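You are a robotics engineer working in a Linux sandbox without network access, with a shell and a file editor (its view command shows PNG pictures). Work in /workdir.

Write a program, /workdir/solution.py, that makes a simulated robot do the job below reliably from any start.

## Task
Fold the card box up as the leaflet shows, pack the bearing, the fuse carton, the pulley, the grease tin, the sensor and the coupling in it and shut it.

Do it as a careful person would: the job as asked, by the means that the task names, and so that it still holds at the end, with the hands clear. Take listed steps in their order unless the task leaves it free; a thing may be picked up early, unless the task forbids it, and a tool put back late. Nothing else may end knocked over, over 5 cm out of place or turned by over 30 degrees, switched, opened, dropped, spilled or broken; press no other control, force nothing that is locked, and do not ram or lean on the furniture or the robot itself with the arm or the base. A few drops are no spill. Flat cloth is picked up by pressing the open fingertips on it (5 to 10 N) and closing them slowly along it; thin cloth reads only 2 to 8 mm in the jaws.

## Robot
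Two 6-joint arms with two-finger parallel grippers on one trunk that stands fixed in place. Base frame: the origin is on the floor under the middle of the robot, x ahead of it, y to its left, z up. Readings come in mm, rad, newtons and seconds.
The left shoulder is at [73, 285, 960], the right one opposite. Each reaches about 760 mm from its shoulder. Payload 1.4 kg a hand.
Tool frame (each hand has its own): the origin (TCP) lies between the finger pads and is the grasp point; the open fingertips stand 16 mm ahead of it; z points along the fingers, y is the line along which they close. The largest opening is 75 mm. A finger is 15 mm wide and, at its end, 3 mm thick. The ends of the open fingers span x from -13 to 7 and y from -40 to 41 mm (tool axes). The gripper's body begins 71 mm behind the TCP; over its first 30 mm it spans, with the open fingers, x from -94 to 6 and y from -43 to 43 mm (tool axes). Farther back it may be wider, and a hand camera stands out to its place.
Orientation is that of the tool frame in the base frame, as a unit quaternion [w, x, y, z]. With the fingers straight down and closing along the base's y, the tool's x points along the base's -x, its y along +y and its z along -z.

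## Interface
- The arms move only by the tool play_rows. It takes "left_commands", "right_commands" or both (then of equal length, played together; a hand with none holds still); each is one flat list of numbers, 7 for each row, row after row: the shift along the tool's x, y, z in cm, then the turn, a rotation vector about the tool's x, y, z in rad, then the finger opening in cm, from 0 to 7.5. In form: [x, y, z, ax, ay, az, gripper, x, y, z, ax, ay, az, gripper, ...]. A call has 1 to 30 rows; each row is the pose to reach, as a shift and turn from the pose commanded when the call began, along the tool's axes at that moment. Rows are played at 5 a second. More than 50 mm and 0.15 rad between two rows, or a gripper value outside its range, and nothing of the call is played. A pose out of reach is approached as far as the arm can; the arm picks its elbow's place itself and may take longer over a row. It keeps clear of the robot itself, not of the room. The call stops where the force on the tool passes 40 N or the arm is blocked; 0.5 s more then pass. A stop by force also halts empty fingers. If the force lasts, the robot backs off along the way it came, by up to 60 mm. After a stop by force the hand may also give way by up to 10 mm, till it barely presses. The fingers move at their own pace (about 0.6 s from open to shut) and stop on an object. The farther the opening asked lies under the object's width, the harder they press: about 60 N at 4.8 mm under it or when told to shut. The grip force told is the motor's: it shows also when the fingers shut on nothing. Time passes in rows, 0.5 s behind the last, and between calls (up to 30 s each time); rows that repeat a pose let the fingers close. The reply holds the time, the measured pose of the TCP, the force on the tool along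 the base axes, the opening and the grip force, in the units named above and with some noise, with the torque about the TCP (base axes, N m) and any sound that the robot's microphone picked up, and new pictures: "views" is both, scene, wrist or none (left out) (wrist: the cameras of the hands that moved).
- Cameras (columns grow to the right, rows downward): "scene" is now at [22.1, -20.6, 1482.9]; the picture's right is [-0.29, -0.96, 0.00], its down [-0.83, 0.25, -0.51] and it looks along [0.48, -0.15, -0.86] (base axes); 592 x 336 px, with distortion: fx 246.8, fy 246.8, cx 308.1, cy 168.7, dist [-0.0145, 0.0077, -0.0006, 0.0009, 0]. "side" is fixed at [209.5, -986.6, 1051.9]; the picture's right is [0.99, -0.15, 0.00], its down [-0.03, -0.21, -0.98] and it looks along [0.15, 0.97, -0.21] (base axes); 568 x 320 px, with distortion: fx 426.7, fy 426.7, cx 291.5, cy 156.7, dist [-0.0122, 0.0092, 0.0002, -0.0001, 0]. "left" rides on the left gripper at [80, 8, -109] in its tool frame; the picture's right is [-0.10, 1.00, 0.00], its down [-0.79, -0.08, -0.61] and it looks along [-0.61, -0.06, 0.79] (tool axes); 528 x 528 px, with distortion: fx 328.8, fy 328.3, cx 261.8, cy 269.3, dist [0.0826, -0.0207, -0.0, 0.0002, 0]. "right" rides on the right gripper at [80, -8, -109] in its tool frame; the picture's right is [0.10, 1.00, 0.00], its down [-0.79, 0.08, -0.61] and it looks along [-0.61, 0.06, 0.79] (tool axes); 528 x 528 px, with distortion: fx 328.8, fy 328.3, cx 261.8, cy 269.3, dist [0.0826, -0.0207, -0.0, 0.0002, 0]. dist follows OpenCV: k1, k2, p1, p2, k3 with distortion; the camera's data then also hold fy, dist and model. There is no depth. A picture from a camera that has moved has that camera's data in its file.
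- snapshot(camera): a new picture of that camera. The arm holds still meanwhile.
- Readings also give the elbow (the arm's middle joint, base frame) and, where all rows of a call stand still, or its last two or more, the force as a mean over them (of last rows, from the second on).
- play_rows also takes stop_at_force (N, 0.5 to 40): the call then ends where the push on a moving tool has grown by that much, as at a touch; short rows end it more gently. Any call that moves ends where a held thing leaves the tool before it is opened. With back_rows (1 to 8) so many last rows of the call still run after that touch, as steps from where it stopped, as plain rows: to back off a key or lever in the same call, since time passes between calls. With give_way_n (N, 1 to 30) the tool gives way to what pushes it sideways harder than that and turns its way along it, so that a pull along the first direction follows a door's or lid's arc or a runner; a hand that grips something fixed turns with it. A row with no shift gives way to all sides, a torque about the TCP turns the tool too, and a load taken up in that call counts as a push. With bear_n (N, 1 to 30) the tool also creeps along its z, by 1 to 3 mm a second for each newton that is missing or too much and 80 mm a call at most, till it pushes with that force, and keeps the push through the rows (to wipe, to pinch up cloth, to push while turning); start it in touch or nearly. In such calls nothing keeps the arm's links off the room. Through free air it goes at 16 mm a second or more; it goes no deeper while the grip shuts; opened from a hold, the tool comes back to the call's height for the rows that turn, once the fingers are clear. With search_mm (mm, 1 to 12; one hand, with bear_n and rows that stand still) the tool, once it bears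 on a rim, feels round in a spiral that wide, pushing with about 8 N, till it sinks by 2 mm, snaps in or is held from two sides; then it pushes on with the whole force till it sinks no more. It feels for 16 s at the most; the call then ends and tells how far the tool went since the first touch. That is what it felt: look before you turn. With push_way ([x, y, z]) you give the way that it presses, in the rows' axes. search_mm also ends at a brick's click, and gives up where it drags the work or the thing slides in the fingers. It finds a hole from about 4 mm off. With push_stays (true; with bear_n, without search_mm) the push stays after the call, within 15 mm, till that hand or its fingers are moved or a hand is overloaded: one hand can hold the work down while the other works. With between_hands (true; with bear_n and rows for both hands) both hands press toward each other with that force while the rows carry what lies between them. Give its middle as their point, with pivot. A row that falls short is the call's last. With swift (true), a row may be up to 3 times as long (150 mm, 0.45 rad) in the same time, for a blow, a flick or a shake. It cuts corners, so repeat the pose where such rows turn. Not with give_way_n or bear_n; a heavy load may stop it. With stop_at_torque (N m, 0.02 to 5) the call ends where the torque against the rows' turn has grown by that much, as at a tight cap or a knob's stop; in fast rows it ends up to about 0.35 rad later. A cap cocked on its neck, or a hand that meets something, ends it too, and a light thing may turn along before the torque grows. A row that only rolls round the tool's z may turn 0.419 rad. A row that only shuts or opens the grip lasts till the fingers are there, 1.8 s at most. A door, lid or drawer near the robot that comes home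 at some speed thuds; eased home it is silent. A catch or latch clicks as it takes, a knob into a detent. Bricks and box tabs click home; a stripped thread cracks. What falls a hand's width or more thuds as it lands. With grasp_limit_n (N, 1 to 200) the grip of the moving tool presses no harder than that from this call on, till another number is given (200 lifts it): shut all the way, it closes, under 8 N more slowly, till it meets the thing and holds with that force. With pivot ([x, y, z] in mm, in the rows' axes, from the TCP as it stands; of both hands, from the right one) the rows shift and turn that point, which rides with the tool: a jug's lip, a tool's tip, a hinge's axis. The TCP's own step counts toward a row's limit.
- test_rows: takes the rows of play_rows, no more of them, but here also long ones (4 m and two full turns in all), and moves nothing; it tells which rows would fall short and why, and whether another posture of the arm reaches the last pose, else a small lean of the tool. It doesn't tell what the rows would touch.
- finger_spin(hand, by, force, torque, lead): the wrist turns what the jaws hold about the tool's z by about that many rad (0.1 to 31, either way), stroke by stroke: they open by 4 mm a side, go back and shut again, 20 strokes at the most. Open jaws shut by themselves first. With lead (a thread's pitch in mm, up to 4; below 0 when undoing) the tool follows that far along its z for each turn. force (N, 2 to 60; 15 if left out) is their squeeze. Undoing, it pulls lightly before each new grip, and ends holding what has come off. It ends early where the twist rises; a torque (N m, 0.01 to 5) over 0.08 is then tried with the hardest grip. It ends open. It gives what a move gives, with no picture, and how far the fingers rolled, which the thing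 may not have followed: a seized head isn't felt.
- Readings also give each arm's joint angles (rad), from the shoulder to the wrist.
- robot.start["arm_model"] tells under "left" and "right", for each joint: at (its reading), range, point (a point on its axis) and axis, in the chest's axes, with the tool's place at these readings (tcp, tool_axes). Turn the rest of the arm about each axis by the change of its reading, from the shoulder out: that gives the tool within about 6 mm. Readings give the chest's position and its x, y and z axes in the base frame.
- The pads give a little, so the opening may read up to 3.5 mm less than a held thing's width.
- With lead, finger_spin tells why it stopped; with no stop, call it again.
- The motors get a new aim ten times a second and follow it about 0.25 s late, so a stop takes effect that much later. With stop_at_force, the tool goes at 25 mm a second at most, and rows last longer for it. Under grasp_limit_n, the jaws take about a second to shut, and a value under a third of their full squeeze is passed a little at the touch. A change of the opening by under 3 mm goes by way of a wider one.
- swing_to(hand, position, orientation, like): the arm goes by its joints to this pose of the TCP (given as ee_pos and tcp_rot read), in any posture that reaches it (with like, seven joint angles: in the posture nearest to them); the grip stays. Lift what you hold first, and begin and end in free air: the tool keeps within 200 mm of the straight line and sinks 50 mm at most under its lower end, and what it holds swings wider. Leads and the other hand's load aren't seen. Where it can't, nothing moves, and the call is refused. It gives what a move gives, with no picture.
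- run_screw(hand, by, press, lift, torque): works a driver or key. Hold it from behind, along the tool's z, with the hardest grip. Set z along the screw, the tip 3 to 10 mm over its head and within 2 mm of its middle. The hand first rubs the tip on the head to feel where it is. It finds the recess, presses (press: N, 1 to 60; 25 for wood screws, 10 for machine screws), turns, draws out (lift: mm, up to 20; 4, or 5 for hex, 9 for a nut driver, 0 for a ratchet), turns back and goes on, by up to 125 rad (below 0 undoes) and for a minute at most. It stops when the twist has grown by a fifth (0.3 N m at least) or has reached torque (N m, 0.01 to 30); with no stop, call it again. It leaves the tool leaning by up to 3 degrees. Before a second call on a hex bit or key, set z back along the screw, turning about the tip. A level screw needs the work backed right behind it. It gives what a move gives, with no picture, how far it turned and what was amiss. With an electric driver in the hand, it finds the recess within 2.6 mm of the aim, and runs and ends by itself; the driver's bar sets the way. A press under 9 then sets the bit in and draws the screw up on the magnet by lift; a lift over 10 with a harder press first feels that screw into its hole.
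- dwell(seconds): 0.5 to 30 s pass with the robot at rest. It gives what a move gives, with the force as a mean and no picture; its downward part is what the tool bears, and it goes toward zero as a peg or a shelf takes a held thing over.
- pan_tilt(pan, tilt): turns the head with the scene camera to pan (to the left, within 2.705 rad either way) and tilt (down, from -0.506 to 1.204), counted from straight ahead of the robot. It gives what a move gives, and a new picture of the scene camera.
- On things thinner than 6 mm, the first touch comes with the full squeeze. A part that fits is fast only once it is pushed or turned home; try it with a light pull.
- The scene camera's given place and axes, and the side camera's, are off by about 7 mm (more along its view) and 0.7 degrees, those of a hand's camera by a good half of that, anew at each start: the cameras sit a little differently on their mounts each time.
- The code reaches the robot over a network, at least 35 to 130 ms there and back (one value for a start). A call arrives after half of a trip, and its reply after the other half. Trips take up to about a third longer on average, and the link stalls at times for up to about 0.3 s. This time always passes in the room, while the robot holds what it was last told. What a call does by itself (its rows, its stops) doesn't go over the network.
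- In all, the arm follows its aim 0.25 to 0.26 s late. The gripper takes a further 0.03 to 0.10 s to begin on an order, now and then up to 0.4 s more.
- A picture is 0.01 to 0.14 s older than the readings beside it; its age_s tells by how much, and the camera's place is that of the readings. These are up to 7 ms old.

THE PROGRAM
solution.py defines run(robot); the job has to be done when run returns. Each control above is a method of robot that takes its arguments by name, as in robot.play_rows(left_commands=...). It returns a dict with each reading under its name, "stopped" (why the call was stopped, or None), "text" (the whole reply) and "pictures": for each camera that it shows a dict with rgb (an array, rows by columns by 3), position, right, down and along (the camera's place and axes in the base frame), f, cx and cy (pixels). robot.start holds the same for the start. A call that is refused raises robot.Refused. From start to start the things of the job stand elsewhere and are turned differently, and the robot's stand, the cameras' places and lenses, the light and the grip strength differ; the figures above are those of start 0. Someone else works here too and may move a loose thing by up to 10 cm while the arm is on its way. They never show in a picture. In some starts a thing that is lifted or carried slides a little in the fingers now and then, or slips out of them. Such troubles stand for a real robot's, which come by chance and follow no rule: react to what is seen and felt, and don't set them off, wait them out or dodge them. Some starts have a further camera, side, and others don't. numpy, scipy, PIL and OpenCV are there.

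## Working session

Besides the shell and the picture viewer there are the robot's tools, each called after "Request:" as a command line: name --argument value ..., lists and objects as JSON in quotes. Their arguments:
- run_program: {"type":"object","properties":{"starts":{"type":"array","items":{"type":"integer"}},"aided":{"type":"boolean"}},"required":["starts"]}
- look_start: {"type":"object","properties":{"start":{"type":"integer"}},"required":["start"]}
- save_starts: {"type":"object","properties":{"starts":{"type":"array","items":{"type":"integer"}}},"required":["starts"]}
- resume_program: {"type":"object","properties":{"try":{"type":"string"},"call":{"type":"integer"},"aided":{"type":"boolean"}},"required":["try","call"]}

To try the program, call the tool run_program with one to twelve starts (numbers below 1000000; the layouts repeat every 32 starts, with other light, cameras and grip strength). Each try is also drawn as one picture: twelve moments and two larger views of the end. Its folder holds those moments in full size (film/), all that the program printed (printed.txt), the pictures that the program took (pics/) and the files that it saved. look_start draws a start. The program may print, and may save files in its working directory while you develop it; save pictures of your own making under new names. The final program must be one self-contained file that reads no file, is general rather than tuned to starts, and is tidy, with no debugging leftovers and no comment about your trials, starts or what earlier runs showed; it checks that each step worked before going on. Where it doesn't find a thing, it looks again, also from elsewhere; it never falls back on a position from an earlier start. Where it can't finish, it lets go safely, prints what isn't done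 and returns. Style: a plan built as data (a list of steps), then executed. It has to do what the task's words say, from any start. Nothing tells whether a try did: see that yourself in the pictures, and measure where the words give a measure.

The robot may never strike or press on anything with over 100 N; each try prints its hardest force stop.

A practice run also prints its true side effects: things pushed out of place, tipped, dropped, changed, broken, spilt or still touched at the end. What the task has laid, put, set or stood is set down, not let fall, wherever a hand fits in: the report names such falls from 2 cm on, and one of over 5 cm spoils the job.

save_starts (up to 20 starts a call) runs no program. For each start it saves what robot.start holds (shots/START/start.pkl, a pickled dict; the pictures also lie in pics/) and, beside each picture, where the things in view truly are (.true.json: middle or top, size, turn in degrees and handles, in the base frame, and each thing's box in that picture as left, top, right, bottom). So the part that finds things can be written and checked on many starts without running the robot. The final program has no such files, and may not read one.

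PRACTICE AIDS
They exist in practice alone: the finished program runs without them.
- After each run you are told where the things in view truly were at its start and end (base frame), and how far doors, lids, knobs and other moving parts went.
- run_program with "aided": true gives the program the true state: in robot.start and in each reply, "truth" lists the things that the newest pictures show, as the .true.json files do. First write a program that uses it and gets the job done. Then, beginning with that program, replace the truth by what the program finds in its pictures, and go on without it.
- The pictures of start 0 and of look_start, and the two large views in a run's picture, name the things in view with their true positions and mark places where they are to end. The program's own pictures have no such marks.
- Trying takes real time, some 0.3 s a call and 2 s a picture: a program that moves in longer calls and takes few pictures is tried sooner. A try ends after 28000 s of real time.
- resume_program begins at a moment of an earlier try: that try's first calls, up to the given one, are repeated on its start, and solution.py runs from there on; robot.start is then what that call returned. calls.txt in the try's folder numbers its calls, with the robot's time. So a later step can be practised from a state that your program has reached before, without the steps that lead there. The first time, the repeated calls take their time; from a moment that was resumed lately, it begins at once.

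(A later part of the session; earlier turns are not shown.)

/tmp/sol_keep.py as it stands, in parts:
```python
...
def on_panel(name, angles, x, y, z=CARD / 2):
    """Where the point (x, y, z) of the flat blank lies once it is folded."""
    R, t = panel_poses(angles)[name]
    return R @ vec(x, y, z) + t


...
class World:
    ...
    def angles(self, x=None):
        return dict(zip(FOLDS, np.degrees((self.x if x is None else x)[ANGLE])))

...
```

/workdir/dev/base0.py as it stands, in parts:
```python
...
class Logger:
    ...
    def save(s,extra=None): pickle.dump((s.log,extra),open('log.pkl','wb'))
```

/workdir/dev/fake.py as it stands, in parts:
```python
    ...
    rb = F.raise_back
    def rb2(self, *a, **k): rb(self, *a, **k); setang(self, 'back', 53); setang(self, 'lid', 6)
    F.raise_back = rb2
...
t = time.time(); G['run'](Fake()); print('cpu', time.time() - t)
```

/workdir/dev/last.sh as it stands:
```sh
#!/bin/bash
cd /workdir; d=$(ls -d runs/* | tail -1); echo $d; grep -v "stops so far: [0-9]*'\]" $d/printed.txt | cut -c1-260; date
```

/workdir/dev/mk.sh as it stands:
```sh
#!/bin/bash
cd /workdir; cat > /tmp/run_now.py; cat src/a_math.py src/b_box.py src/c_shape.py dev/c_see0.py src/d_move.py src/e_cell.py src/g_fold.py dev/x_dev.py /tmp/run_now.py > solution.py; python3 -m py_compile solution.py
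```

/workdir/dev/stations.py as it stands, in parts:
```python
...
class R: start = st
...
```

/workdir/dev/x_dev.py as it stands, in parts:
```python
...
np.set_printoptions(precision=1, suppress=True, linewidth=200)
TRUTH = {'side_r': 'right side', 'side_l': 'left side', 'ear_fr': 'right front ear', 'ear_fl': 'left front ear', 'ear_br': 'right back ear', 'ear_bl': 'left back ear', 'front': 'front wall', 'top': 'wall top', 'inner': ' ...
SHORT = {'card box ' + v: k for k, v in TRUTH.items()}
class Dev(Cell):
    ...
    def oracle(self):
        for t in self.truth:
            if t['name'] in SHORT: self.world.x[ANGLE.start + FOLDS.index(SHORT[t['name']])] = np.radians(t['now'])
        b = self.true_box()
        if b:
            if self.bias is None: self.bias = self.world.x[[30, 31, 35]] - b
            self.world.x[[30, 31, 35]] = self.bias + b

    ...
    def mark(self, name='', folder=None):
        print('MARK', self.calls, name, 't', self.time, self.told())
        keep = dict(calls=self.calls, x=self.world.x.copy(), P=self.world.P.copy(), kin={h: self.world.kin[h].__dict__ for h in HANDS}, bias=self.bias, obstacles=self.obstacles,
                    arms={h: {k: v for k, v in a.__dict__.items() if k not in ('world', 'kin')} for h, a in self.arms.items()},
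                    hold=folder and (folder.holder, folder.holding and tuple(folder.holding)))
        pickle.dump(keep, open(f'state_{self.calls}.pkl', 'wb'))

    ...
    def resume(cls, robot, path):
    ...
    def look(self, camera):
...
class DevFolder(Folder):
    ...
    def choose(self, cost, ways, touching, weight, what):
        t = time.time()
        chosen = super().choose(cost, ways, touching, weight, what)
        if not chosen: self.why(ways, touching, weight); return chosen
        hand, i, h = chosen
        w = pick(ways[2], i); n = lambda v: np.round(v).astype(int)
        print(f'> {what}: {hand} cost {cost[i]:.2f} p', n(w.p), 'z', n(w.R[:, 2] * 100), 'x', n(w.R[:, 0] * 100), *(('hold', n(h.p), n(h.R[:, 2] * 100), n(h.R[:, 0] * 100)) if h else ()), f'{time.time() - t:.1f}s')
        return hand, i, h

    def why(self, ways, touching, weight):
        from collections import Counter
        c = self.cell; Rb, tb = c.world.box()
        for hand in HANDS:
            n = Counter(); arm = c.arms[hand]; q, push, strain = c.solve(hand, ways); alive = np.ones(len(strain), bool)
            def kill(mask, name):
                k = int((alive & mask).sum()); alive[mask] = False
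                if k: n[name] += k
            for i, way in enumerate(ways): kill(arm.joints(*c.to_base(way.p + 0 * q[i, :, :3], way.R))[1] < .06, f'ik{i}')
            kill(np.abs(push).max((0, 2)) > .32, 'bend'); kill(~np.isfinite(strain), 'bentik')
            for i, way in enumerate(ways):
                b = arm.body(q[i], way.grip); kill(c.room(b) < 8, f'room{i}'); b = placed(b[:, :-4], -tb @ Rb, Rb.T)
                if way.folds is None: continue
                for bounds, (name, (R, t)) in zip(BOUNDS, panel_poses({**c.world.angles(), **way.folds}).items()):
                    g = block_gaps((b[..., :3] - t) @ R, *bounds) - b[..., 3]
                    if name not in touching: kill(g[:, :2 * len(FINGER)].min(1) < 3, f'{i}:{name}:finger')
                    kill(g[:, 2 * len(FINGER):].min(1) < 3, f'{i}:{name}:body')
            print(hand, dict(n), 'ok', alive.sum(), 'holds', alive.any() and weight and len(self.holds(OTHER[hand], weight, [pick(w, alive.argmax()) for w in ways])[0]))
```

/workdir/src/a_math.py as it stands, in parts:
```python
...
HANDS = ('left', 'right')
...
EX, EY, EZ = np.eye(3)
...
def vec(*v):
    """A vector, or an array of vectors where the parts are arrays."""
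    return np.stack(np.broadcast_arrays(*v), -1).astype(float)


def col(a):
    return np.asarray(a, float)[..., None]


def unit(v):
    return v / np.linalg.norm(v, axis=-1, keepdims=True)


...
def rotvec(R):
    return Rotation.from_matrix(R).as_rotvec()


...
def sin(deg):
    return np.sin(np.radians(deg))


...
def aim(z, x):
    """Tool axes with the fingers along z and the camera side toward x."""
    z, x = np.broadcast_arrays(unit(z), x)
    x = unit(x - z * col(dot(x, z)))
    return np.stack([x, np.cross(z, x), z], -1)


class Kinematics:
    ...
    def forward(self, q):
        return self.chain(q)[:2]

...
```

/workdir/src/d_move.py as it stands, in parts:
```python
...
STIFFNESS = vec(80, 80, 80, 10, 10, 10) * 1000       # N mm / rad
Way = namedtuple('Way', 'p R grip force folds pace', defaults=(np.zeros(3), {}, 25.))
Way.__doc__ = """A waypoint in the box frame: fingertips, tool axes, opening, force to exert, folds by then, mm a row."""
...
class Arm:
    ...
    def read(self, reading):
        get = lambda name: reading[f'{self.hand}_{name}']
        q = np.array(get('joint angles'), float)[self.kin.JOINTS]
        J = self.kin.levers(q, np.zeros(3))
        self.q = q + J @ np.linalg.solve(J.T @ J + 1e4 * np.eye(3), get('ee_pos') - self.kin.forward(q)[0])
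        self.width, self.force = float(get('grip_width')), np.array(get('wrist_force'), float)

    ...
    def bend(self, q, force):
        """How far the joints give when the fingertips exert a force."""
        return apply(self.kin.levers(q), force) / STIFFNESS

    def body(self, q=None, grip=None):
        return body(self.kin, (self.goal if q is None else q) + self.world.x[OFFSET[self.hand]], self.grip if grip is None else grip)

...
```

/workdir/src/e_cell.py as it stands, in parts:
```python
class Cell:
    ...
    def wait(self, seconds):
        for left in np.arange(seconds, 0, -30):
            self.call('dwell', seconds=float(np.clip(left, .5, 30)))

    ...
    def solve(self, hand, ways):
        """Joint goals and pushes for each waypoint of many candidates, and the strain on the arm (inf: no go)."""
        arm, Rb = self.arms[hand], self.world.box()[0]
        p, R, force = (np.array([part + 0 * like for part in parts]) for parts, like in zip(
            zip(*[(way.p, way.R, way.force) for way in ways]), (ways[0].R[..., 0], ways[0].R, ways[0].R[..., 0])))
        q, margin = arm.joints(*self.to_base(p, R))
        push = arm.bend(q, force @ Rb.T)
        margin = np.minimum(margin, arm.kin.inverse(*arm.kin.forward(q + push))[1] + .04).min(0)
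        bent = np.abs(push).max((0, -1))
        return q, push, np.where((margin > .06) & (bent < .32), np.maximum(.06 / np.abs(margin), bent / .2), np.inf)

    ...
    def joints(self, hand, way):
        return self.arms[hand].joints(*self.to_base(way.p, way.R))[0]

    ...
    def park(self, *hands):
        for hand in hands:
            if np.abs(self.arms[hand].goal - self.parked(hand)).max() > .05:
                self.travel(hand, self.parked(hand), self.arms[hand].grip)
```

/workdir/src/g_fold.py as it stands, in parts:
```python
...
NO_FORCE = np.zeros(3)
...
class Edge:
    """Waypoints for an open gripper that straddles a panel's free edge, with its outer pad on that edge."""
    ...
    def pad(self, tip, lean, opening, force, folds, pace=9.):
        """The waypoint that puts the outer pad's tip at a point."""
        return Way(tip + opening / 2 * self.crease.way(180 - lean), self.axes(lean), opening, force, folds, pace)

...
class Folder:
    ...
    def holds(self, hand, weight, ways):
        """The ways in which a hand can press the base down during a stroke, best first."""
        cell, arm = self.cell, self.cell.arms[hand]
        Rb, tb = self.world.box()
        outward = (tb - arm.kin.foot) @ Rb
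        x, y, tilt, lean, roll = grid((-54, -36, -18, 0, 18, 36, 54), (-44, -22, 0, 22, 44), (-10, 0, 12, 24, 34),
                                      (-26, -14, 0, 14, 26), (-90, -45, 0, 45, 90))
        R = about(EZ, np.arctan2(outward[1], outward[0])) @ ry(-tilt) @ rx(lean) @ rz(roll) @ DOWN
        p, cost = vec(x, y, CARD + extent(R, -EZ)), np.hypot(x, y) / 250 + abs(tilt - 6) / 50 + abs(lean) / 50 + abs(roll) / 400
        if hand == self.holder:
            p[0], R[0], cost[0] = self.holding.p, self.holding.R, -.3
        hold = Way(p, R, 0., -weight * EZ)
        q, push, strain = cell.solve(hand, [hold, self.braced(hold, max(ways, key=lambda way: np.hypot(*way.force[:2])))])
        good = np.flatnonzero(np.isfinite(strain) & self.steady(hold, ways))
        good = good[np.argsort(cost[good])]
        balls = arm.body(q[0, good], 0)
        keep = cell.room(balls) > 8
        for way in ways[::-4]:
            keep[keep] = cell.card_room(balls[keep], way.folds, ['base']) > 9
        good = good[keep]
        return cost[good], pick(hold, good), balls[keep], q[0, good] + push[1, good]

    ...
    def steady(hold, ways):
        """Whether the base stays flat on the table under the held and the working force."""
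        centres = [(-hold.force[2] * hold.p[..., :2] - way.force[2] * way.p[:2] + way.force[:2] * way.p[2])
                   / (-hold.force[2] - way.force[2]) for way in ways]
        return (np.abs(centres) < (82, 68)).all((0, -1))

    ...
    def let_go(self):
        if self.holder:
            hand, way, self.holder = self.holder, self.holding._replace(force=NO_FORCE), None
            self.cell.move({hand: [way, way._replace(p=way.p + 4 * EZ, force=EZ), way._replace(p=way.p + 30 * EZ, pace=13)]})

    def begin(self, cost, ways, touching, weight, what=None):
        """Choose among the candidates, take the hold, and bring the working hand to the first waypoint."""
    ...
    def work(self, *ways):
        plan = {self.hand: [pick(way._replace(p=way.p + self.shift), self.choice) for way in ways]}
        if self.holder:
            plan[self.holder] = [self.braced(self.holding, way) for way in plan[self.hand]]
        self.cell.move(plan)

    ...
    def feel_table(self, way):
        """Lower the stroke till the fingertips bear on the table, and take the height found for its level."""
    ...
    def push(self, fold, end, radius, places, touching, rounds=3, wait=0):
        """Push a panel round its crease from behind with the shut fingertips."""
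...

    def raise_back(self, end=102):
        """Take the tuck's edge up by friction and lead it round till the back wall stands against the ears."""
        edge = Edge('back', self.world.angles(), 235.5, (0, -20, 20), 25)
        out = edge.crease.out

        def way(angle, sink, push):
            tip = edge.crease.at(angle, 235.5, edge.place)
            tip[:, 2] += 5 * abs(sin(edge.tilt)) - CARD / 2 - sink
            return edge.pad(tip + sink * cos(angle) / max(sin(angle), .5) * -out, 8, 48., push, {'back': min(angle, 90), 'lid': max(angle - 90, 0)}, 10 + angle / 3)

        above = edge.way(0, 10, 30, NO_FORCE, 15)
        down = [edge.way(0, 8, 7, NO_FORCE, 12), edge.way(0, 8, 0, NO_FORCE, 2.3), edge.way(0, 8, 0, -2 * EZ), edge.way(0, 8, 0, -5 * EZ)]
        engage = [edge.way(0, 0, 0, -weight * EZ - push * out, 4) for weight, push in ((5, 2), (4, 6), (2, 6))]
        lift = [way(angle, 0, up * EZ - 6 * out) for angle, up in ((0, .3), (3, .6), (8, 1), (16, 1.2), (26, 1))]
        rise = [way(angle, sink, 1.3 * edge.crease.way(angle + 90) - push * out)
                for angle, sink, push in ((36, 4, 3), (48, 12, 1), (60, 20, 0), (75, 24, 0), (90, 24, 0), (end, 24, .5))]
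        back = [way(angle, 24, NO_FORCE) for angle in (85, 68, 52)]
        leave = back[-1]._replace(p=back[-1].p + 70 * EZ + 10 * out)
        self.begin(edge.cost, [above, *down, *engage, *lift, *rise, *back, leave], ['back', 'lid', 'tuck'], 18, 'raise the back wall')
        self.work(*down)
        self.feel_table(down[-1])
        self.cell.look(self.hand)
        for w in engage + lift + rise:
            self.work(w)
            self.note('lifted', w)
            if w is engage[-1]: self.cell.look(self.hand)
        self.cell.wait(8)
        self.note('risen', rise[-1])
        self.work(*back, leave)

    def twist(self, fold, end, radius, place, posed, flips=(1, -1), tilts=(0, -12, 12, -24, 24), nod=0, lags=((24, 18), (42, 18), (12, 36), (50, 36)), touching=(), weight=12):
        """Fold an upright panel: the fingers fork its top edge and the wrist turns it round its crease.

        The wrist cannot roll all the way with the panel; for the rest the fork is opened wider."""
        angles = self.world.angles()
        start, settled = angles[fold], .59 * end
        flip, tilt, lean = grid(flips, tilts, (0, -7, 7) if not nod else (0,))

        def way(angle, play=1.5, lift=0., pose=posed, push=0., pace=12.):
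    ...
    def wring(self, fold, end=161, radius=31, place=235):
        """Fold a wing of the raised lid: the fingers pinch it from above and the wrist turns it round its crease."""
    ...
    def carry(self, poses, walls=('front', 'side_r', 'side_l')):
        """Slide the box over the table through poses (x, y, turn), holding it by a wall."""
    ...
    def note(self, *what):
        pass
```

```bash
cd /workdir; dev/last.sh | cut -c1-250; ls runs/043*/
```

```text
runs/043_start30
['card box', 'bearing', 'card box inside', 'fuse carton', 'pulley', 'grease tin', 'sensor', 'coupling', 'card box wall top', 'card box front wall', 'card box left side', 'card box right side', 'card box left back ear', 'card box right back ear', 'car
> raise the back wall: left cost 0.36 p [-20 296   4] z [ 17 -14 -98] x [-98  -2 -17] hold [-18   0   4] [  1  46 -89] [-96 -23 -13] 0.6s
 214 table left at [-20.1 295.4   4.8] err [-0.1 -0.8  0.6] felt [ 0.1 -0.  -5.2] w 47.8 {} box [419, 149, 741] -4 0
 216 lifted left at [-19.6 295.    4.7] err [ 0.4  6.7 -1.1] felt [ 0.  -2.8 -3.8] w 48.0 {} box [419, 149, 741] -4 0
 217 lifted left at [-20.5 284.9   5.2] err [-0.5 -3.3 -0.6] felt [-0.3 -5.4 -2.2] w 48.2 {} box [419, 149, 741] -4 0
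 218 lifted left at [-20.2 284.9   5.7] err [-0.2 -3.4 -0.1] felt [-0.3 -5.3 -0.3] w 48.2 {} box [419, 149, 741] -4 0
 220 lifted left at [-20.6 284.8   5.1] err [-0.6 -3.5 -0.7] felt [-0.3 -5.3  1.9] w 48.2 {} box [419, 149, 741] -4 0
 221 lifted left at [-20.6 284.   17.6] err [-0.6 -3.9 -0.6] felt [-0.2 -5.3  1.3] w 48.2 {back: 2, lid: 2} box [419, 149, 741] -4 0
 222 lifted left at [-20.5 281.9  39.3] err [-0.5 -4.   0.7] felt [ 0.1 -5.2  0.2] w 48.2 {back: 4, lid: 5} box [419, 149, 741] -4 0
 223 lifted left at [-20.7 273.6  72.5] err [-0.7 -5.5  1.8] felt [-0.1 -5.   1.1] w 48.2 {back: 8, card box lid flap: 2, lid: 10} box [419, 149, 741] -4 0
 224 lifted left at [-20.3 257.5 110.8] err [-0.3 -6.9  1.8] felt [-0.  -4.7  0.5] w 48.2 {back: 14, card box lid flap: 3, lid: 17} box [419, 149, 741] -4 0
 225 lifted left at [-28.3 223.7 141.5] err [ -8.3 -14.1   1.3] felt [ 0.8 -1.4 -0.4] w 47.8 {} box [419, 149, 741] -4 0
 226 lifted left at [-24.  190.9 170.5] err [-4.  -8.6  1.7] felt [ 0.4 -0.5 -1.7] w 47.8 {} box [419, 149, 741] -4 0
 227 lifted left at [-21.6 153.3 191.4] err [-1.6 -5.6  1.7] felt [ 0.2 -0.1 -0.9] w 47.8 {} box [419, 149, 741] -4 0
 228 lifted left at [-22.   99.9 210.7] err [-2.  -7.4  1.4] felt [ 0.4  0.  -1.1] w 47.8 {} box [419, 149, 741] -4 0
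 229 lifted left at [-22.9  45.3 218.2] err [-2.9 -7.4  0.9] felt [ 0.3  0.2 -0.3] w 47.8 {} box [419, 149, 741] -4 0
 230 lifted left at [-19.    0.7 211.7] err [ 1.  -8.2 -0.4] felt [ 0.2 -0.3 -1.3] w 47.8 {} box [419, 149, 741] -4 0
 231 risen left at [-18.5   0.2 212.2] err [ 1.5 -8.7  0.1] felt [ 0.2 -0.3 -1.4] w 47.8 {} box [419, 149, 741] -4 0
MARK 232 back t 802.0 {} box [419, 149, 741] -4 0
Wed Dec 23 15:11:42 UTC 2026
calls.txt
film
film.png
p209_scene.pkl
p209_scene.png
p215_left.pkl
p215_left.png
p219_left.pkl
p219_left.png
pics
printed.txt
solution.py
state_232.pkl
```

```bash
cd /workdir; cat dev/mont.py; python3 - <<'E'
from PIL import Image
a=[Image.open(f'/workdir/runs/043_start30/p{n}_left.png') for n in (215,219)]
W=Image.new('RGB',(1056,528))
for i,m in enumerate(a): W.paste(m,(528*i,0))
W.save('/tmp/m.png')
E
```

```text
import sys
from PIL import Image, ImageDraw
out=sys.argv[1]; cols=int(sys.argv[2]); fs=sys.argv[3:]
rot=False; sc=1
while fs and fs[0].startswith('-'):
    if fs[0]=='-r': rot=True
    else: sc=float(fs[0][2:])
    fs=fs[1:]
ims=[Image.open(f).convert('RGB') for f in fs]
if rot: ims=[i.rotate(180) if i.width==i.height else i for i in ims]
ims=[i.resize((int(i.width*sc),int(i.height*sc)),Image.LANCZOS) for i in ims]
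w=max(i.width for i in ims);h=max(i.height for i in ims)
W=Image.new('RGB',(w*cols,h*((len(ims)+cols-1)//cols)))
for k,(i,f) in enumerate(zip(ims,fs)):
    ImageDraw.Draw(i).text((3,3),f.split('/')[-1][:-4],fill=(255,0,0))
    W.paste(i,((k%cols)*w,(k//cols)*h))
W.save(out)
```

View /tmp/m.png

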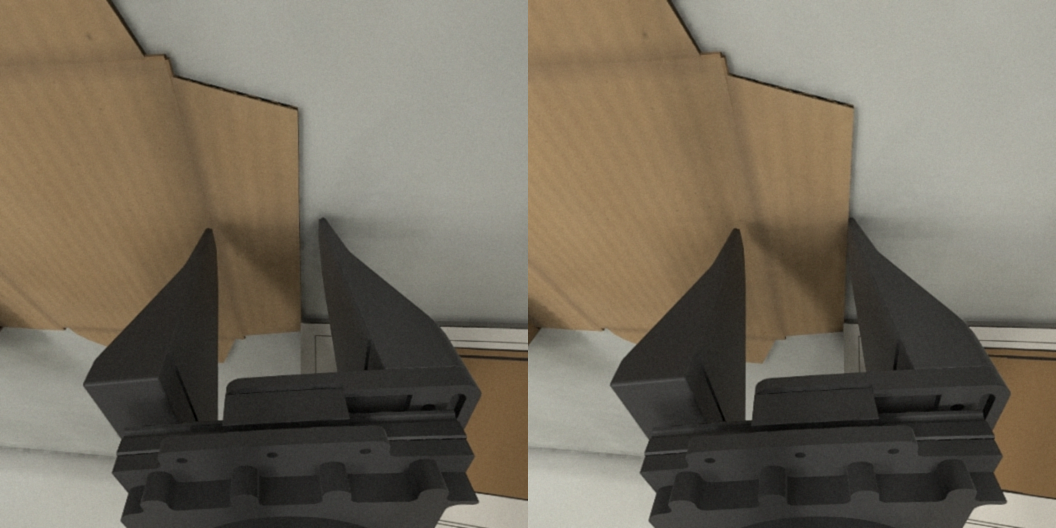

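```bash
cd /workdir; python3 - <<'E'
s = open('src/g_fold.py').read()
a = s.index('    def raise_back'); b = s.index('    def twist')
s = s[:a] + '''    def raise_back(self, end=56):
        """Take the tuck's edge up by friction and lead it round till the back wall and the lid stand."""
        edge = Edge('back', self.world.angles(), 235.5, (0, -20, 20), 25)
        out = edge.crease.out

        def way(angle, push, beyond=0.):
            folds = {'back': angle, 'lid': angle * 1.1, 'tuck': angle / 5}
            tip = on_panel('tuck', folds, 0, 312 + beyond, 0) + col(edge.place) * EX + col(5 * abs(sin(edge.tilt))) * EZ
            chord = unit(on_panel('tuck', folds, 0, 312) - edge.crease.origin)
            return edge.pad(tip, min(8 + angle, 20), 48., min(angle / 8 + .3, 1) * np.cross(EX, chord) - push * chord, folds, min(4 + 3 * angle, 14))

        above = edge.way(0, 10, 30, NO_FORCE, 15)
        down = [edge.way(0, 8, 7, NO_FORCE, 12), edge.way(0, 8, 0, NO_FORCE, 2.3), edge.way(0, 8, 0, -2 * EZ), edge.way(0, 8, 0, -5 * EZ)]
        engage = [edge.way(0, 0, 0, -weight * EZ - push * out, 4) for weight, push in ((5, 2), (5, 7), (5, 7), (2, 7))]
        lift = [way(angle, push) for angle, push in ((0, 7), (1, 7), (3, 7), (8, 6), (16, 5), (24, 5), (32, 4), (40, 4), (48, 4), (end, 4))]
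        back = [way(angle, 2) for angle in (48, 40, 34)]
        leave = [way(34, 0, 20), way(34, 0, 50)]
        self.begin(edge.cost, [above, *down, *engage, *lift, *back, *leave], ['back', 'lid', 'tuck'], 18, 'raise the back wall')
        self.work(*down)
        self.feel_table(down[-1])
        self.work(*engage, *lift[:3])
        for w in lift[3:]:
            self.work(w)
            self.note('lifted', w)
        self.cell.wait(8)
        self.note('risen', lift[-1])
        self.work(*back, *leave)

''' + s[b:]
open('src/g_fold.py', 'w').write(s)
s = open('dev/x_dev.py').read()
s = s.replace("'tuck flap'", "'lid flap'")
open('dev/x_dev.py', 'w').write(s)
E
cat > /tmp/r.py <<'E'
def glide(c, goal, n=4):
    a = vec(*c.world.x[[30, 31]], np.degrees(c.world.x[35]))
    return [a + t * (vec(*goal) - a) for t in np.linspace(0, 1, n + 1)[1:]]

def run(robot):
    c, f = Dev.resume(robot, '/workdir/runs/042_start30/state_208.pkl'); c.mute = ('ear_fr', 'ear_fl', 'side_l', 'side_r', 'front', 'top', 'inner', 'ear_br', 'ear_bl')
    c.look('scene')
    f.raise_back(); f.let_go(); c.park(*HANDS); c.look('scene'); c.oracle(); c.mark('back', f)
    f.carry(glide(c, (470, 140, 60), 8)); c.park(*HANDS); c.look('scene'); c.oracle(); c.mark('dragged', f); print([t['name'] for t in c.truth])
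    for name in 'wing_r', 'wing_l':
        f.wring(name); c.oracle(); c.mark(name, f)
    f.let_go(); c.park(*HANDS); c.look('scene'); c.mark('wings', f)
E
sed -i "s/setang(self, 'back', 53); setang(self, 'lid', 6)/setang(self, 'back', 33); setang(self, 'lid', 36)/" dev/fake.py
dev/mk.sh < /tmp/r.py && timeout 500 python3 -u dev/fake.py 30 | cut -c1-200 | grep -v '^ '
```

```text
> raise the back wall: left cost 0.64 p [  0 296   5] z [ 34 -13 -93] x [-94  -5 -34] hold [-36 -22   5] [ 30  47 -83] [ 28 -88 -40] 0.9s
MARK 228 back t 41.8 {}
> slide the box: left cost 0.20 p [93 44 33] z [   1    0 -100] x [-14  99   0] 0.0s
MARK 234 dragged t 56.7 {}
[]
> fold the wing_r: left cost 0.20 p [106 134 139] z [-20  -8 -98] x [-55  83   5] hold [-54  22   4] [ 20  -5 -98] [-52  84 -15] 0.6s
MARK 242 wing_r t 77.8 {}
> fold the wing_l: left cost 0.73 p [-106  134  139] z [  4 -30 -95] x [ 59  78 -22] hold [-36 -44   5] [ 40  -9 -91] [-89  21 -41] 0.8s
MARK 251 wing_l t 99.4 {}
MARK 255 wings t 108.8 {}
cpu 3.952641725540161
```

Request:
resume_program --try "042_start30" --call 208 --aided true

```text
start 30: the program crashed; ended at 772 s after 4 calls; force stops 0; side effects: none; picture: runs/044_start30/film.png
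truly, at the start (base frame, mm): card box middle [422.0, 59.0, 741.0], turned -92.0 degrees; bearing middle [550.0, -186.0, 752.0], turned 177.0 degrees; card box inside top [424.0, 59.0, 743.0], turned -92.0 degrees; fuse carton middle [461.0, -174.0, 753.0], turned 168.0 degrees; pulley middle [539.0, -265.0, 754.0], turned 172.0 degrees; grease tin middle [450.0, -253.0, 753.0], turned -176.0 degrees; sensor middle [524.0, -344.0, 753.0], turned 175.0 degrees; coupling middle [439.0, -332.0, 755.0], turned 172.0 degrees; card box inner wall middle [265.0, 65.0, 741.0], turned to 0.0 degrees (shut 90.0, open 0.0); card box wall top middle [293.0, 64.0, 741.0], turned to -0.0 degrees (shut 90.0, open 0.0); card box front wall middle [321.0, 63.0, 741.0], turned to -0.0 degrees (shut 90.0, open 0.0); card box right front ear middle [316.0, -53.0, 741.0], turned to -0.0 degrees (shut 90.0, open 0.0); card box right side middle [418.0, -57.0, 741.0], turned to 0.0 degrees (shut 90.0, open 0.0); card box left front ear middle [323.0, 179.0, 741.0], turned to -0.0 degrees (shut 90.0, open 0.0); spares tray middle [495.0, -259.0, 746.0], turned 172.0 degrees; card box left side middle [426.0, 176.0, 741.0], turned to 0.0 degrees (shut 90.0, open 0.0)
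truly, at the end (base frame, mm): card box middle [420.0, 149.0, 741.0], turned -4.0 degrees; bearing middle [550.0, -186.0, 752.0], turned 177.0 degrees; card box inside top [420.0, 151.0, 743.0], turned -4.0 degrees; fuse carton middle [461.0, -174.0, 753.0], turned 168.0 degrees; pulley middle [539.0, -265.0, 754.0], turned 172.0 degrees; grease tin middle [450.0, -253.0, 753.0], turned -176.0 degrees; sensor middle [524.0, -344.0, 753.0], turned 175.0 degrees; coupling middle [439.0, -332.0, 755.0], turned 172.0 degrees; card box left side middle [329.0, 155.0, 766.0], turned to 90.6 degrees (shut 90.0, open 0.0); card box inner wall middle [415.0, 80.0, 767.0], turned to 96.6 degrees (shut 90.0, open 0.0); card box front wall middle [415.0, 73.0, 766.0], turned to 89.5 degrees (shut 90.0, open 0.0); card box wall top middle [415.0, 76.0, 791.0], turned to 82.5 degrees (shut 90.0, open 0.0); card box left back ear middle [361.0, 230.0, 766.0], turned to 82.9 degrees (shut 90.0, open 0.0); card box back wall middle [426.0, 250.0, 741.0], turned to -0.0 degrees (shut 90.0, open 0.0); card box right side middle [511.0, 143.0, 766.0], turned to 90.3 degrees (shut 90.0, open 0.0); card box right back ear middle [489.0, 221.0, 766.0], turned to 83.0 degrees (shut 90.0, open 0.0)
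truly, parts that move: card box inner wall turns from 90 (shut) to 0 (open) degrees: 0 at the start, 0 to 96.6 on the way, 96.6 at the end; card box wall top turns from 90 (shut) to 0 (open) degrees: -0 at the start, -0 to 83.1 on the way, 82.5 at the end; card box front wall turns from 90 (shut) to 0 (open) degrees: -0 at the start, -0 to 89.6 on the way, 89.5 at the end; card box right front ear turns from 90 (shut) to 0 (open) degrees: -0 at the start, -0 to -0 on the way, -0 at the end; card box right side turns from 90 (shut) to 0 (open) degrees: 0 at the start, 0 to 90.3 on the way, 90.3 at the end; card box left front ear turns from 90 (shut) to 0 (open) degrees: -0 at the start, -0 to -0 on the way, -0 at the end; card box left side turns from 90 (shut) to 0 (open) degrees: 0 at the start, 0 to 90.6 on the way, 90.6 at the end; card box left back ear turns from 90 (shut) to 0 (open) degrees: 82.9 at the start, 82.9 to 82.9 on the way, 82.9 at the end
> raise the back wall: left cost 0.64 p [  0 296   5] z [ 34 -13 -93] x [-94  -5 -34] hold [-36 -22   5] [ 30  47 -83] [ 28 -88 -40] 0.9s
   !! 212 ['stopped in row 10 (right hand): the arm was blocked (hand on something outside); the commanded pose is now the measured one']
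Traceback (most recent call last):
  File "solution.py", line 1386, in run
    f.raise_back(); f.let_go(); c.park(*HANDS); c.look('scene'); c.oracle(); c.mark('back', f)
    ~~~~~~~~~~~~^^
  File "solution.py", line 1159, in raise_back
    self.begin(edge.cost, [above, *down, *engage, *lift, *back, *leave], ['back', 'lid', 'tuck'], 18, 'raise the back wall')
    ~~~~~~~~~~^^^^^^^^^^^^^^^^^^^^^^^^^^^^^^^^^^^^^^^^^^^^^^^^^^^^^^^^^^^^^^^^^^^^^^^^^^^^^^^^^^^^^^^^^^^^^^^^^^^^^^^^^^^^^^
  File "solution.py", line 953, in begin
    self.hold(OTHER[self.hand], hold)
    ~~~~~~~~~^^^^^^^^^^^^^^^^^^^^^^^^
  File "solution.py", line 936, in hold
    cell.move({hand: [above._replace(p=way.p + 5 * EZ, pace=10), above._replace(p=way.p, pace=3), way._replace(force=-2 * EZ), way]})
    ~~~~~~~~~^^^^^^^^^^^^^^^^^^^^^^^^^^^^^^^^^^^^^^^^^^^^^^^^^^^^^^^^^^^^^^^^^^^^^^^^^^^^^^^^^^^^^^^^^^^^^^^^^^^^^^^^^^^^^^^^^^^^^^^^
  File "solution.py", line 688, in move
    self.play(tracks, **options)
    ~~~~~~~~~^^^^^^^^^^^^^^^^^^^
  File "solution.py", line 664, in play
    raise Trouble(reply['stopped'] or 'a pose was out of reach')
<run_path>.Trouble: stopped in row 10 (right hand): the arm was blocked (hand on something outside); the commanded pose is now the measured one
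```

```bash
cd /workdir; dev/last.sh | cut -c1-220 | head -30
```

```text
runs/044_start30
> raise the back wall: left cost 0.64 p [  0 296   5] z [ 34 -13 -93] x [-94  -5 -34] hold [-36 -22   5] [ 30  47 -83] [ 28 -88 -40] 0.9s
   !! 212 ['stopped in row 10 (right hand): the arm was blocked (hand on something outside); the commanded pose is now the measured one']
Traceback (most recent call last):
  File "solution.py", line 1386, in run
    f.raise_back(); f.let_go(); c.park(*HANDS); c.look('scene'); c.oracle(); c.mark('back', f)
    ~~~~~~~~~~~~^^
  File "solution.py", line 1159, in raise_back
    self.begin(edge.cost, [above, *down, *engage, *lift, *back, *leave], ['back', 'lid', 'tuck'], 18, 'raise the back wall')
    ~~~~~~~~~~^^^^^^^^^^^^^^^^^^^^^^^^^^^^^^^^^^^^^^^^^^^^^^^^^^^^^^^^^^^^^^^^^^^^^^^^^^^^^^^^^^^^^^^^^^^^^^^^^^^^^^^^^^^^^^
  File "solution.py", line 953, in begin
    self.hold(OTHER[self.hand], hold)
    ~~~~~~~~~^^^^^^^^^^^^^^^^^^^^^^^^
  File "solution.py", line 936, in hold
    cell.move({hand: [above._replace(p=way.p + 5 * EZ, pace=10), above._replace(p=way.p, pace=3), way._replace(force=-2 * EZ), way]})
    ~~~~~~~~~^^^^^^^^^^^^^^^^^^^^^^^^^^^^^^^^^^^^^^^^^^^^^^^^^^^^^^^^^^^^^^^^^^^^^^^^^^^^^^^^^^^^^^^^^^^^^^^^^^^^^^^^^^^^^^^^^^^^^^^^
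  File "solution.py", line 688, in move
    self.play(tracks, **options)
    ~~~~~~~~~^^^^^^^^^^^^^^^^^^^
  File "solution.py", line 664, in play
    raise Trouble(reply['stopped'] or 'a pose was out of reach')
<run_path>.Trouble: stopped in row 10 (right hand): the arm was blocked (hand on something outside); the commanded pose is now the measured one
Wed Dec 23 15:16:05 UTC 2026
```

```bash
cd /workdir; grep -l "blocked" runs/*/printed.txt; tail -c 1500 runs/044_start30/calls.txt; cat > /tmp/s.py <<'E'
exec(open('/workdir/dev/stations.py').read())
c, f = Dev.resume(R, '/workdir/runs/042_start30/state_208.pkl')
a = c.arms['right']
for p, z, x, w in (((-36,-22,5),(30,47,-83),(28,-88,-40),18), ((-18,0,4),(1,46,-89),(-96,-23,-13),18), ((-18,0,4),(0,0,-100),(0,-100,0),20)):
    way = Way(vec(*p), aim(vec(*z), vec(*x)), 0., -w*EZ)
    q = c.joints('right', way); push = a.bend(q, -w*EZ)
    (p0,R0),(p1,R1) = a.kin.forward(q), a.kin.forward(q+push)
    print((push*1000).round(), p1-p0, np.linalg.norm(p1-p0), np.linalg.norm(rotvec(R0.T@R1)))
E
python3 /tmp/s.py
```

```text
runs/013_start30/printed.txt
runs/018_start30/printed.txt
runs/026_start30/printed.txt
runs/044_start30/printed.txt
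 588.3 s play_rows
145 591.1 s play_rows
146 592.9 s play_rows
147 594.9 s play_rows
148 597.7 s play_rows
149 604.9 s play_rows
150 613.4 s dwell
151 617.0 s play_rows
152 619.1 s play_rows
153 623.0 s play_rows
154 624.5 s play_rows
155 627.9 s play_rows
156 629.9 s play_rows
157 641.2 s play_rows
158 645.0 s play_rows
159 647.2 s play_rows
160 650.1 s play_rows
161 652.3 s play_rows
162 655.3 s play_rows
163 658.9 s dwell
164 660.3 s play_rows
165 662.3 s play_rows
166 666.5 s play_rows
167 668.5 s play_rows
168 675.4 s play_rows
169 676.8 s play_rows
170 680.0 s play_rows
171 681.6 s play_rows
172 682.4 s play_rows
173 683.4 s play_rows
174 684.5 s play_rows
175 685.9 s play_rows
176 687.1 s play_rows
177 688.2 s play_rows
178 689.2 s play_rows
179 699.8 s dwell
180 701.2 s play_rows
181 703.2 s play_rows
182 710.6 s play_rows
183 711.8 s play_rows
184 714.6 s play_rows
185 716.6 s play_rows
186 723.5 s play_rows
187 724.8 s play_rows
188 725.5 s play_rows
189 726.5 s play_rows
190 728.2 s play_rows
191 729.2 s play_rows
192 730.5 s play_rows
193 731.9 s play_rows
194 733.2 s play_rows
195 735.5 s play_rows
196 736.2 s play_rows
197 737.0 s play_rows
198 737.8 s play_rows
199 739.4 s play_rows
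200 739.4 s snapshot
201 741.9 s play_rows
202 744.7 s play_rows
203 748.6 s play_rows
204 748.6 s snapshot
205 751.5 s play_rows
206 754.7 s play_rows
207 758.6 s play_rows
208 760.9 s play_rows
209 761.0 s snapshot
210 765.0 s play_rows
211 769.2 s play_rows
212 772.3 s play_rows
[  0. 118.  74. 240. -49.  33.] [-65.4 -92.2 -93. ] 146.34678425405812 0.43532297497164973
[  0. 124.  71. 146. 132. -41.] [-42.7 -76.5 -95.2] 129.4125141365214 0.35820485422091547
[  0. 125.  59. -31. -34.   3.] [-24.7 -27.2 -74.3] 82.89737417465983 0.1561373360088118
```

```bash
cd /workdir; for r in 013 018 026; do grep -B4 -m1 "blocked" runs/${r}_start30/printed.txt | cut -c1-260; echo; done; grep -h "^> " runs/03[3-9]*/printed.txt runs/040*/printed.txt | grep hold | cut -c1-200 | sort -u | head -30
```

```text
{} box [422.0, 59.0, 741.0] -92.0 0
   !! 37 ['stops so far: 1', 'stopped in row 11 (right hand): the arm was blocked; the commanded pose is now the measured one']

side32 22 dp 129 dR 0.373 dq [-0.1 13.2  7.1 12.6 20.  -4.9] at [  3.2 -12.3  -6.6] [ 2.3  0.8 21.6]
side32 24 dp 140 dR 0.409 dq [-0.3 14.2  7.7 14.1 22.  -5.4] at [  2.1 -14.5  -7.8] [ 0.   1.1 22.7]
side32 26 dp 151 dR 0.446 dq [ 0.1 15.4  8.4 15.5 23.9 -5.7] at [  4.7 -11.9  -8.2] [ 3.3  2.1 25. ]
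side32 28 dp 160 dR 0.477 dq [-0.2 16.   9.1 16.8 25.9 -6.3] at [  3.6 -15.6 -11.1] [ 1.   0.7 25.2]
   !! 38 ['stopped in row 1 (right hand): the arm was blocked (hand on something outside); the commanded pose is now the measured one']

MARK 47 side_l t 116.5 {side_l: 53} box [422, 59, 741] -92 0
> lift the side_r: right cost 0.00 p [128   0   2] z [ -10    0 -100] x [   0 -100    0] hold [-36   0   3] [ 11  18 -98] [ 85 -52   0] 7.3s
 53 pry right at [128.6  -2.7  -0.3] err [ 1.  -2.7 -2.3] felt [ 0.2 -0.  -2.7] w 41.8 {side_l: 53} box [422, 59, 741] -92 0
 54 pry right at [116.1  -2.    0.4] err [-3.5 -2.  -1.7] felt [-13.    0.1  -2.5] w 43.2 {side_l: 53} box [422, 59, 741] -92 0
   !! 55 ['stopped in row 8 (right hand): the arm was blocked (hand on something outside); the commanded pose is now the measured one']

> None: left cost 0.00 p [ -76 -105   32] z [   3    0 -100] x [-67  74  -2] hold [36 22  5] [-57  -8 -82] [ 68 -61 -41] 2.5s
> None: left cost 0.16 p [-86 108  31] z [ 12  19 -97] x [-39 -89 -22] hold [ 36 -22   5] [-42  37 -83] [ -3 -92 -40] 2.1s
> None: right cost 0.16 p [  86 -108   31] z [-12 -19 -97] x [ 39  89 -22] hold [-54  44   4] [ 31   5 -95] [-50 -84 -21] 2.5s
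> None: right cost 0.16 p [ 86 108  31] z [-12  19 -97] x [ 39 -89 -22] hold [-54   0   5] [ 21  35 -91] [ 27 -92 -29] 1.7s
> fold the ear_bl: left cost 0.80 p [-125  107   21] z [ 10  22 -97] x [ 39 -91 -17] hold [54 22  4] [-17  12 -98] [ 15 -98 -15] 3.7s
> fold the ear_br: right cost 1.80 p [112 111  34] z [-20  42 -88] x [-42 -85 -31] hold [-36  44   4] [ 31   5 -95] [-51 -83 -21] 8.2s
> fold the ear_fl: left cost 0.34 p [-144  -97   23] z [  9  22 -97] x [-93  38   0] hold [54 22  4] [-17  12 -98] [ 15 -98 -15] 12.8s
> fold the ear_fr: right cost 0.34 p [ 139 -102   26] z [ -8  23 -97] x [94 33  0] hold [-36  44   4] [ 31   5 -95] [-51 -83 -21] 21.8s
> fold the side_l: left cost 0.19 p [-110    0   35] z [ 57   0 -82] x [   0 -100    0] hold [0 0 4] [-16  14 -98] [  5 -99 -15] 2.5s
> fold the side_r: right cost 0.19 p [108   0  36] z [-57   0 -82] x [   0 -100    0] hold [-18   0   5] [ 21  35 -91] [ 27 -92 -29] 3.2s
> fold the side_r: right cost 0.19 p [113   0  33] z [-57   0 -82] x [   0 -100    0] hold [-18   0   5] [ 21  35 -91] [ 27 -92 -29] 3.0s
> lift the front: left cost 0.54 p [ -15 -162    4] z [ 17  14 -98] x [-98   2 -17] hold [36  0  5] [-43 -20 -88] [ 72 -66 -21] 7.8s
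> raise the front wall: left cost 0.86 p [ -15 -151   20] z [ 62  11 -78] x [-79   9 -61] hold [54 22  4] [-31  -5 -95] [ 73 -65 -21] 9.7s
> raise the front wall: left cost 0.86 p [ -15 -151   22] z [ 62  11 -78] x [-79   9 -61] hold [36  0  5] [-43 -20 -88] [ 72 -66 -21] 5.5s
> roll the front wall: left cost 0.32 p [ -12 -138   57] z [ 34  38 -86] x [-94  14 -31] hold [36  0  5] [-43 -20 -88] [ 72 -66 -21] 3.7s
> roll the front wall: left cost 0.32 p [ -12 -138   57] z [ 34  38 -86] x [-94  14 -31] hold [36  0  5] [-43 -20 -88] [ 72 -66 -21] 3.9s
> roll the front wall: left cost 0.32 p [ -12 -138   57] z [ 34  38 -86] x [-94  14 -31] hold [36  0  5] [-43 -20 -88] [ 72 -66 -21] 4.1s
> roll the front wall: left cost 0.32 p [ -12 -138   57] z [ 34  38 -86] x [-94  14 -31] hold [36  0  5] [-43 -20 -88] [ 72 -66 -21] 4.4s
> roll the front wall: left cost 0.36 p [   0 -141   60] z [ 50  15 -85] x [-87   9 -49] hold [54 22  4] [-31  -5 -95] [ 73 -65 -21] 6.2s
> roll the front wall: left cost 0.44 p [  0 -74  37] z [ 50  23 -84] x [-87  13 -48] hold [54 22  4] [-31  -5 -95] [ 73 -65 -21] 5.5s
> roll the front wall: left cost 0.56 p [ -12 -138   57] z [ 50  35 -79] x [-87  20 -46] hold [36 22  5] [-57  -7 -82] [ 67 -62 -41] 5.3s
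```

```bash
cd /workdir; python3 - <<'E'
s = open('src/g_fold.py').read()
s = s.replace("""        hold = Way(p, R, 0., -weight * EZ)
        q, push, strain""", """        q = cell.joints(hand, Way(p, R, 0.))
        share = np.minimum(1, .88 * LAG / arm.lag(q, arm.bend(q, -weight * EZ)))
        hold, cost = Way(p, R, 0., -weight * col(share) * EZ), cost + 2 * (1 - share)
        q, push, strain""")
s = s.replace("""        centres = [(-hold.force[2] * hold.p[..., :2] - way.force[2] * way.p[:2] + way.force[:2] * way.p[2])
                   / (-hold.force[2] - way.force[2]) for way in ways]""", """        weight = -hold.force[..., 2:]
        centres = [(weight * hold.p[..., :2] - way.force[2] * way.p[:2] + way.force[:2] * way.p[2]) / (weight - way.force[2]) for way in ways]""")
open('src/g_fold.py', 'w').write(s)
s = open('src/d_move.py').read()
s = s.replace("""    def body(self, q=None""", """    def lag(self, q, push):
        \"\"\"How far the command lies from the tool under a push.\"\"\"
        return np.linalg.norm(self.kin.forward(q + push)[0] - self.kin.forward(q)[0], axis=-1) + 1e-6

    def body(self, q=None""")
s = s.replace("Way = namedtuple", "LAG = 138.                                           # mm between command and tool at which the arm counts as blocked\nWay = namedtuple")
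open('src/d_move.py', 'w').write(s)
s = open('src/e_cell.py').read()
s = s.replace("""        bent = np.abs(push).max((0, -1))
        return q, push, np.where((margin > .06) & (bent < .32), np.maximum(.06 / np.abs(margin), bent / .2), np.inf)""",
"""        lag = arm.lag(q, push).max(0)
        return q, push, np.where((margin > .06) & (lag < LAG), np.maximum(.06 / np.abs(margin), lag / 90), np.inf)""")
open('src/e_cell.py', 'w').write(s)
s = open('dev/x_dev.py').read()
s = s.replace("kill(np.abs(push).max((0, 2)) > .32, 'bend')", "kill(arm.lag(q, push).max(0) > LAG, 'bend')")
s = s.replace("n(h.R[:, 0] * 100)) if h", "n(h.R[:, 0] * 100), n(h.force[2])) if h")
open('dev/x_dev.py', 'w').write(s)
E
cat > /tmp/s.py <<'E'
exec(open('/workdir/dev/stations.py').read())
c, f = Dev.resume(R, '/workdir/runs/036_start30/state_181.pkl')
a = c.arms['right']
for p, z, x, w in (((36,0,5),(-43,-20,-88),(72,-66,-21),20), ((36,22,5),(-57,-7,-82),(67,-62,-41),18), ((54,22,4),(-31,-5,-95),(73,-65,-21),20)):
    way = Way(vec(*p), aim(vec(*z), vec(*x)), 0., -w*EZ)
    q = c.joints('right', way); push = a.bend(q, -w*EZ)
    (p0,R0),(p1,R1) = a.kin.forward(q), a.kin.forward(q+push)
    print((push*1000).round(), p1-p0, np.linalg.norm(p1-p0), np.linalg.norm(rotvec(R0.T@R1)))
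E
dev/mk.sh < /tmp/r.py; python3 /tmp/s.py; timeout 500 python3 -u dev/fake.py 30 | cut -c1-200 | grep -v '^ '
```

```text
[  0. 124.  62.   6. 157. -38.] [-23.3 -49.8 -81.6] 98.3637300018282 0.2388730837732692
[  0. 114.  63.  90. 146. -32.] [-41.3 -56.6 -80.7] 106.85961609747511 0.293210448685171
[  0. 126.  66.  36.  90. -22.] [-36.9 -48.  -77.2] 98.12998112014272 0.24096549049903973
> raise the back wall: left cost 0.64 p [  0 296   5] z [ 34 -13 -93] x [-94  -5 -34] hold [-36 -22   5] [ 30  47 -83] [ 28 -88 -40] -15 1.0s
MARK 228 back t 41.4 {}
> slide the box: left cost 0.20 p [93 44 33] z [   1    0 -100] x [-14  99   0] 0.0s
MARK 234 dragged t 56.3 {}
[]
> fold the wing_r: left cost 0.20 p [106 134 139] z [-20  -8 -98] x [-55  83   5] hold [-54  22   4] [ 20  -5 -98] [-52  84 -15] -16 0.5s
MARK 242 wing_r t 77.4 {}
> fold the wing_l: left cost 0.73 p [-106  134  139] z [  4 -30 -95] x [ 59  78 -22] hold [-36 -44   5] [ 40  -9 -91] [-89  21 -41] -16 0.8s
MARK 251 wing_l t 99.0 {}
MARK 255 wings t 108.4 {}
cpu 3.7769272327423096
```

Request:
resume_program --try "042_start30" --call 208 --aided true

```text
start 30: the program crashed; ended at 826 s after 26 calls; force stops 0; side effects: none; picture: runs/045_start30/film.png
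truly, at the start (base frame, mm): card box middle [422.0, 59.0, 741.0], turned -92.0 degrees; bearing middle [550.0, -186.0, 752.0], turned 177.0 degrees; card box inside top [424.0, 59.0, 743.0], turned -92.0 degrees; fuse carton middle [461.0, -174.0, 753.0], turned 168.0 degrees; pulley middle [539.0, -265.0, 754.0], turned 172.0 degrees; grease tin middle [450.0, -253.0, 753.0], turned -176.0 degrees; sensor middle [524.0, -344.0, 753.0], turned 175.0 degrees; coupling middle [439.0, -332.0, 755.0], turned 172.0 degrees; card box inner wall middle [265.0, 65.0, 741.0], turned to 0.0 degrees (shut 90.0, open 0.0); card box wall top middle [293.0, 64.0, 741.0], turned to -0.0 degrees (shut 90.0, open 0.0); card box front wall middle [321.0, 63.0, 741.0], turned to -0.0 degrees (shut 90.0, open 0.0); card box right front ear middle [316.0, -53.0, 741.0], turned to -0.0 degrees (shut 90.0, open 0.0); card box right side middle [418.0, -57.0, 741.0], turned to 0.0 degrees (shut 90.0, open 0.0); card box left front ear middle [323.0, 179.0, 741.0], turned to -0.0 degrees (shut 90.0, open 0.0); spares tray middle [495.0, -259.0, 746.0], turned 172.0 degrees; card box left side middle [426.0, 176.0, 741.0], turned to 0.0 degrees (shut 90.0, open 0.0)
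truly, at the end (base frame, mm): card box middle [476.0, 153.0, 742.0], turned 62.0 degrees; bearing middle [550.0, -186.0, 752.0], turned 177.0 degrees; card box inside top [474.0, 154.0, 743.0], turned 62.0 degrees; fuse carton middle [461.0, -174.0, 753.0], turned 168.0 degrees; pulley middle [539.0, -265.0, 754.0], turned 172.0 degrees; grease tin middle [450.0, -253.0, 753.0], turned -176.0 degrees; sensor middle [524.0, -344.0, 753.0], turned 175.0 degrees; coupling middle [439.0, -332.0, 755.0], turned 172.0 degrees; card box right lid wing middle [348.0, 340.0, 742.0], turned to 0.1 degrees (shut 90.0, open 0.0); card box lid flap middle [221.0, 288.0, 742.0], turned to 0.9 degrees (shut 90.0, open 0.0); card box lid middle [302.0, 245.0, 741.0], turned to 0.0 degrees (shut 90.0, open 0.0); card box right back ear middle [438.0, 245.0, 766.0], turned to 82.9 degrees (shut 90.0, open 0.0); spares tray middle [495.0, -259.0, 746.0], turned 172.0 degrees; card box back wall middle [386.0, 200.0, 742.0], turned to -0.0 degrees (shut 90.0, open 0.0); card box left lid wing middle [249.0, 153.0, 742.0], turned to 0.7 degrees (shut 90.0, open 0.0); card box left back ear middle [378.0, 132.0, 766.0], turned to 82.9 degrees (shut 90.0, open 0.0)
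truly, parts that move: card box inner wall turns from 90 (shut) to 0 (open) degrees: 0 at the start, 0 to 0 on the way, 0 at the end; card box wall top turns from 90 (shut) to 0 (open) degrees: -0 at the start, -0 to 83.1 on the way, 82.5 at the end; card box front wall turns from 90 (shut) to 0 (open) degrees: -0 at the start, -0 to 89.6 on the way, 89.5 at the end; card box right front ear turns from 90 (shut) to 0 (open) degrees: -0 at the start, -0 to -0 on the way, -0 at the end; card box right side turns from 90 (shut) to 0 (open) degrees: 0 at the start, 0 to 90.3 on the way, 90.3 at the end; card box left front ear turns from 90 (shut) to 0 (open) degrees: -0 at the start, -0 to -0 on the way, -0 at the end; card box left side turns from 90 (shut) to 0 (open) degrees: 0 at the start, 0 to 90.6 on the way, 90.5 at the end; card box left back ear turns from 90 (shut) to 0 (open) degrees: 82.9 at the start, 82.9 to 82.9 on the way, 82.9 at the end
.7 -3.3 -0.9] felt [-0.5 -4.8  0.4] w 48.2 {back: 8, lid: 9} box [419, 149, 741] -4 0
 217 lifted left at [-12.9 226.  125.7] err [-12.9 -30.   -4.2] felt [0.  0.4 1.3] w 47.8 {} box [419, 149, 741] -4 0
 218 lifted left at [-12.5 193.2 171.6] err [-12.5 -22.9  -5.8] felt [0.  0.2 0.5] w 47.8 {} box [419, 149, 741] -4 0
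 219 lifted left at [-11.  151.3 202.2] err [-11.  -13.6  -9.3] felt [-0.1  0.4  0.8] w 47.8 {} box [419, 149, 741] -4 0
 220 lifted left at [ -7.5 101.1 220.6] err [-7.5 -5.7 -9.1] felt [-0.3 -0.  -0.2] w 47.8 {} box [419, 149, 741] -4 0
 221 lifted left at [ -9.3  45.8 217.8] err [ -9.3  -0.8 -13. ] felt [-0.4  0.5  1. ] w 47.8 {} box [419, 149, 741] -4 0
 222 lifted left at [ -9.3  -3.  199.9] err [ -9.3   7.6 -15.1] felt [ 0.3 -0.2 -1. ] w 47.8 {} box [419, 149, 741] -4 0
 223 risen left at [ -9.9  -3.5 199. ] err [ -9.9   7.  -16. ] felt [ 0.2  0.  -0.5] w 47.8 {} box [419, 149, 741] -4 0
MARK 228 back t 811.3 {} box [420, 149, 741] -4 0
> slide the box: left cost 0.20 p [93 44 33] z [   1    0 -100] x [-14  99   0] 0.1s
 230 pinched left at [90.  26.7 30.2] err [-1.4 -3.3 -1.3] felt [-0.2  0.3  1.7] w 2.2 {} box [417, 149, 742] -4 0
 231 slid left at [ 69.5 100.9  30.2] err [ 3.  -1.7 -2.4] felt [-0.5  0.1  1. ] w 2.2 {} box [476, 153, 742] 62 0
MARK 234 dragged t 825.9 {} box [476, 153, 742] 62 0
['card box', 'bearing', 'card box inside', 'fuse carton', 'pulley', 'grease tin', 'sensor', 'coupling', 'card box right lid wing', 'card box lid flap', 'card box lid', 'card box right back ear', 'spares tray', 'card box back wall', 'card box left lid wing', 'card box left back ear']
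left {'ik0': 1, 'ik1': 2, 'ik5': 9} ok 0 holds False
right {'ik0': 12} ok 0 holds False
Traceback (most recent call last):
  File "solution.py", line 1396, in run
    f.wring(name); c.oracle(); c.mark(name, f)
    ~~~~~~~^^^^^^
  File "solution.py", line 1227, in wring
    self.begin(abs(tilt - 20) / 30 + ahead / 100, [*entry, *arc, *leave], [fold, 'lid', 'tuck'], 16, f'fold the {fold}')
    ~~~~~~~~~~^^^^^^^^^^^^^^^^^^^^^^^^^^^^^^^^^^^^^^^^^^^^^^^^^^^^^^^^^^^^^^^^^^^^^^^^^^^^^^^^^^^^^^^^^^^^^^^^^^^^^^^^^^
  File "solution.py", line 956, in begin
    raise Trouble(f'no way to {what} from here')
<run_path>.Trouble: no way to fold the wing_r from here
```

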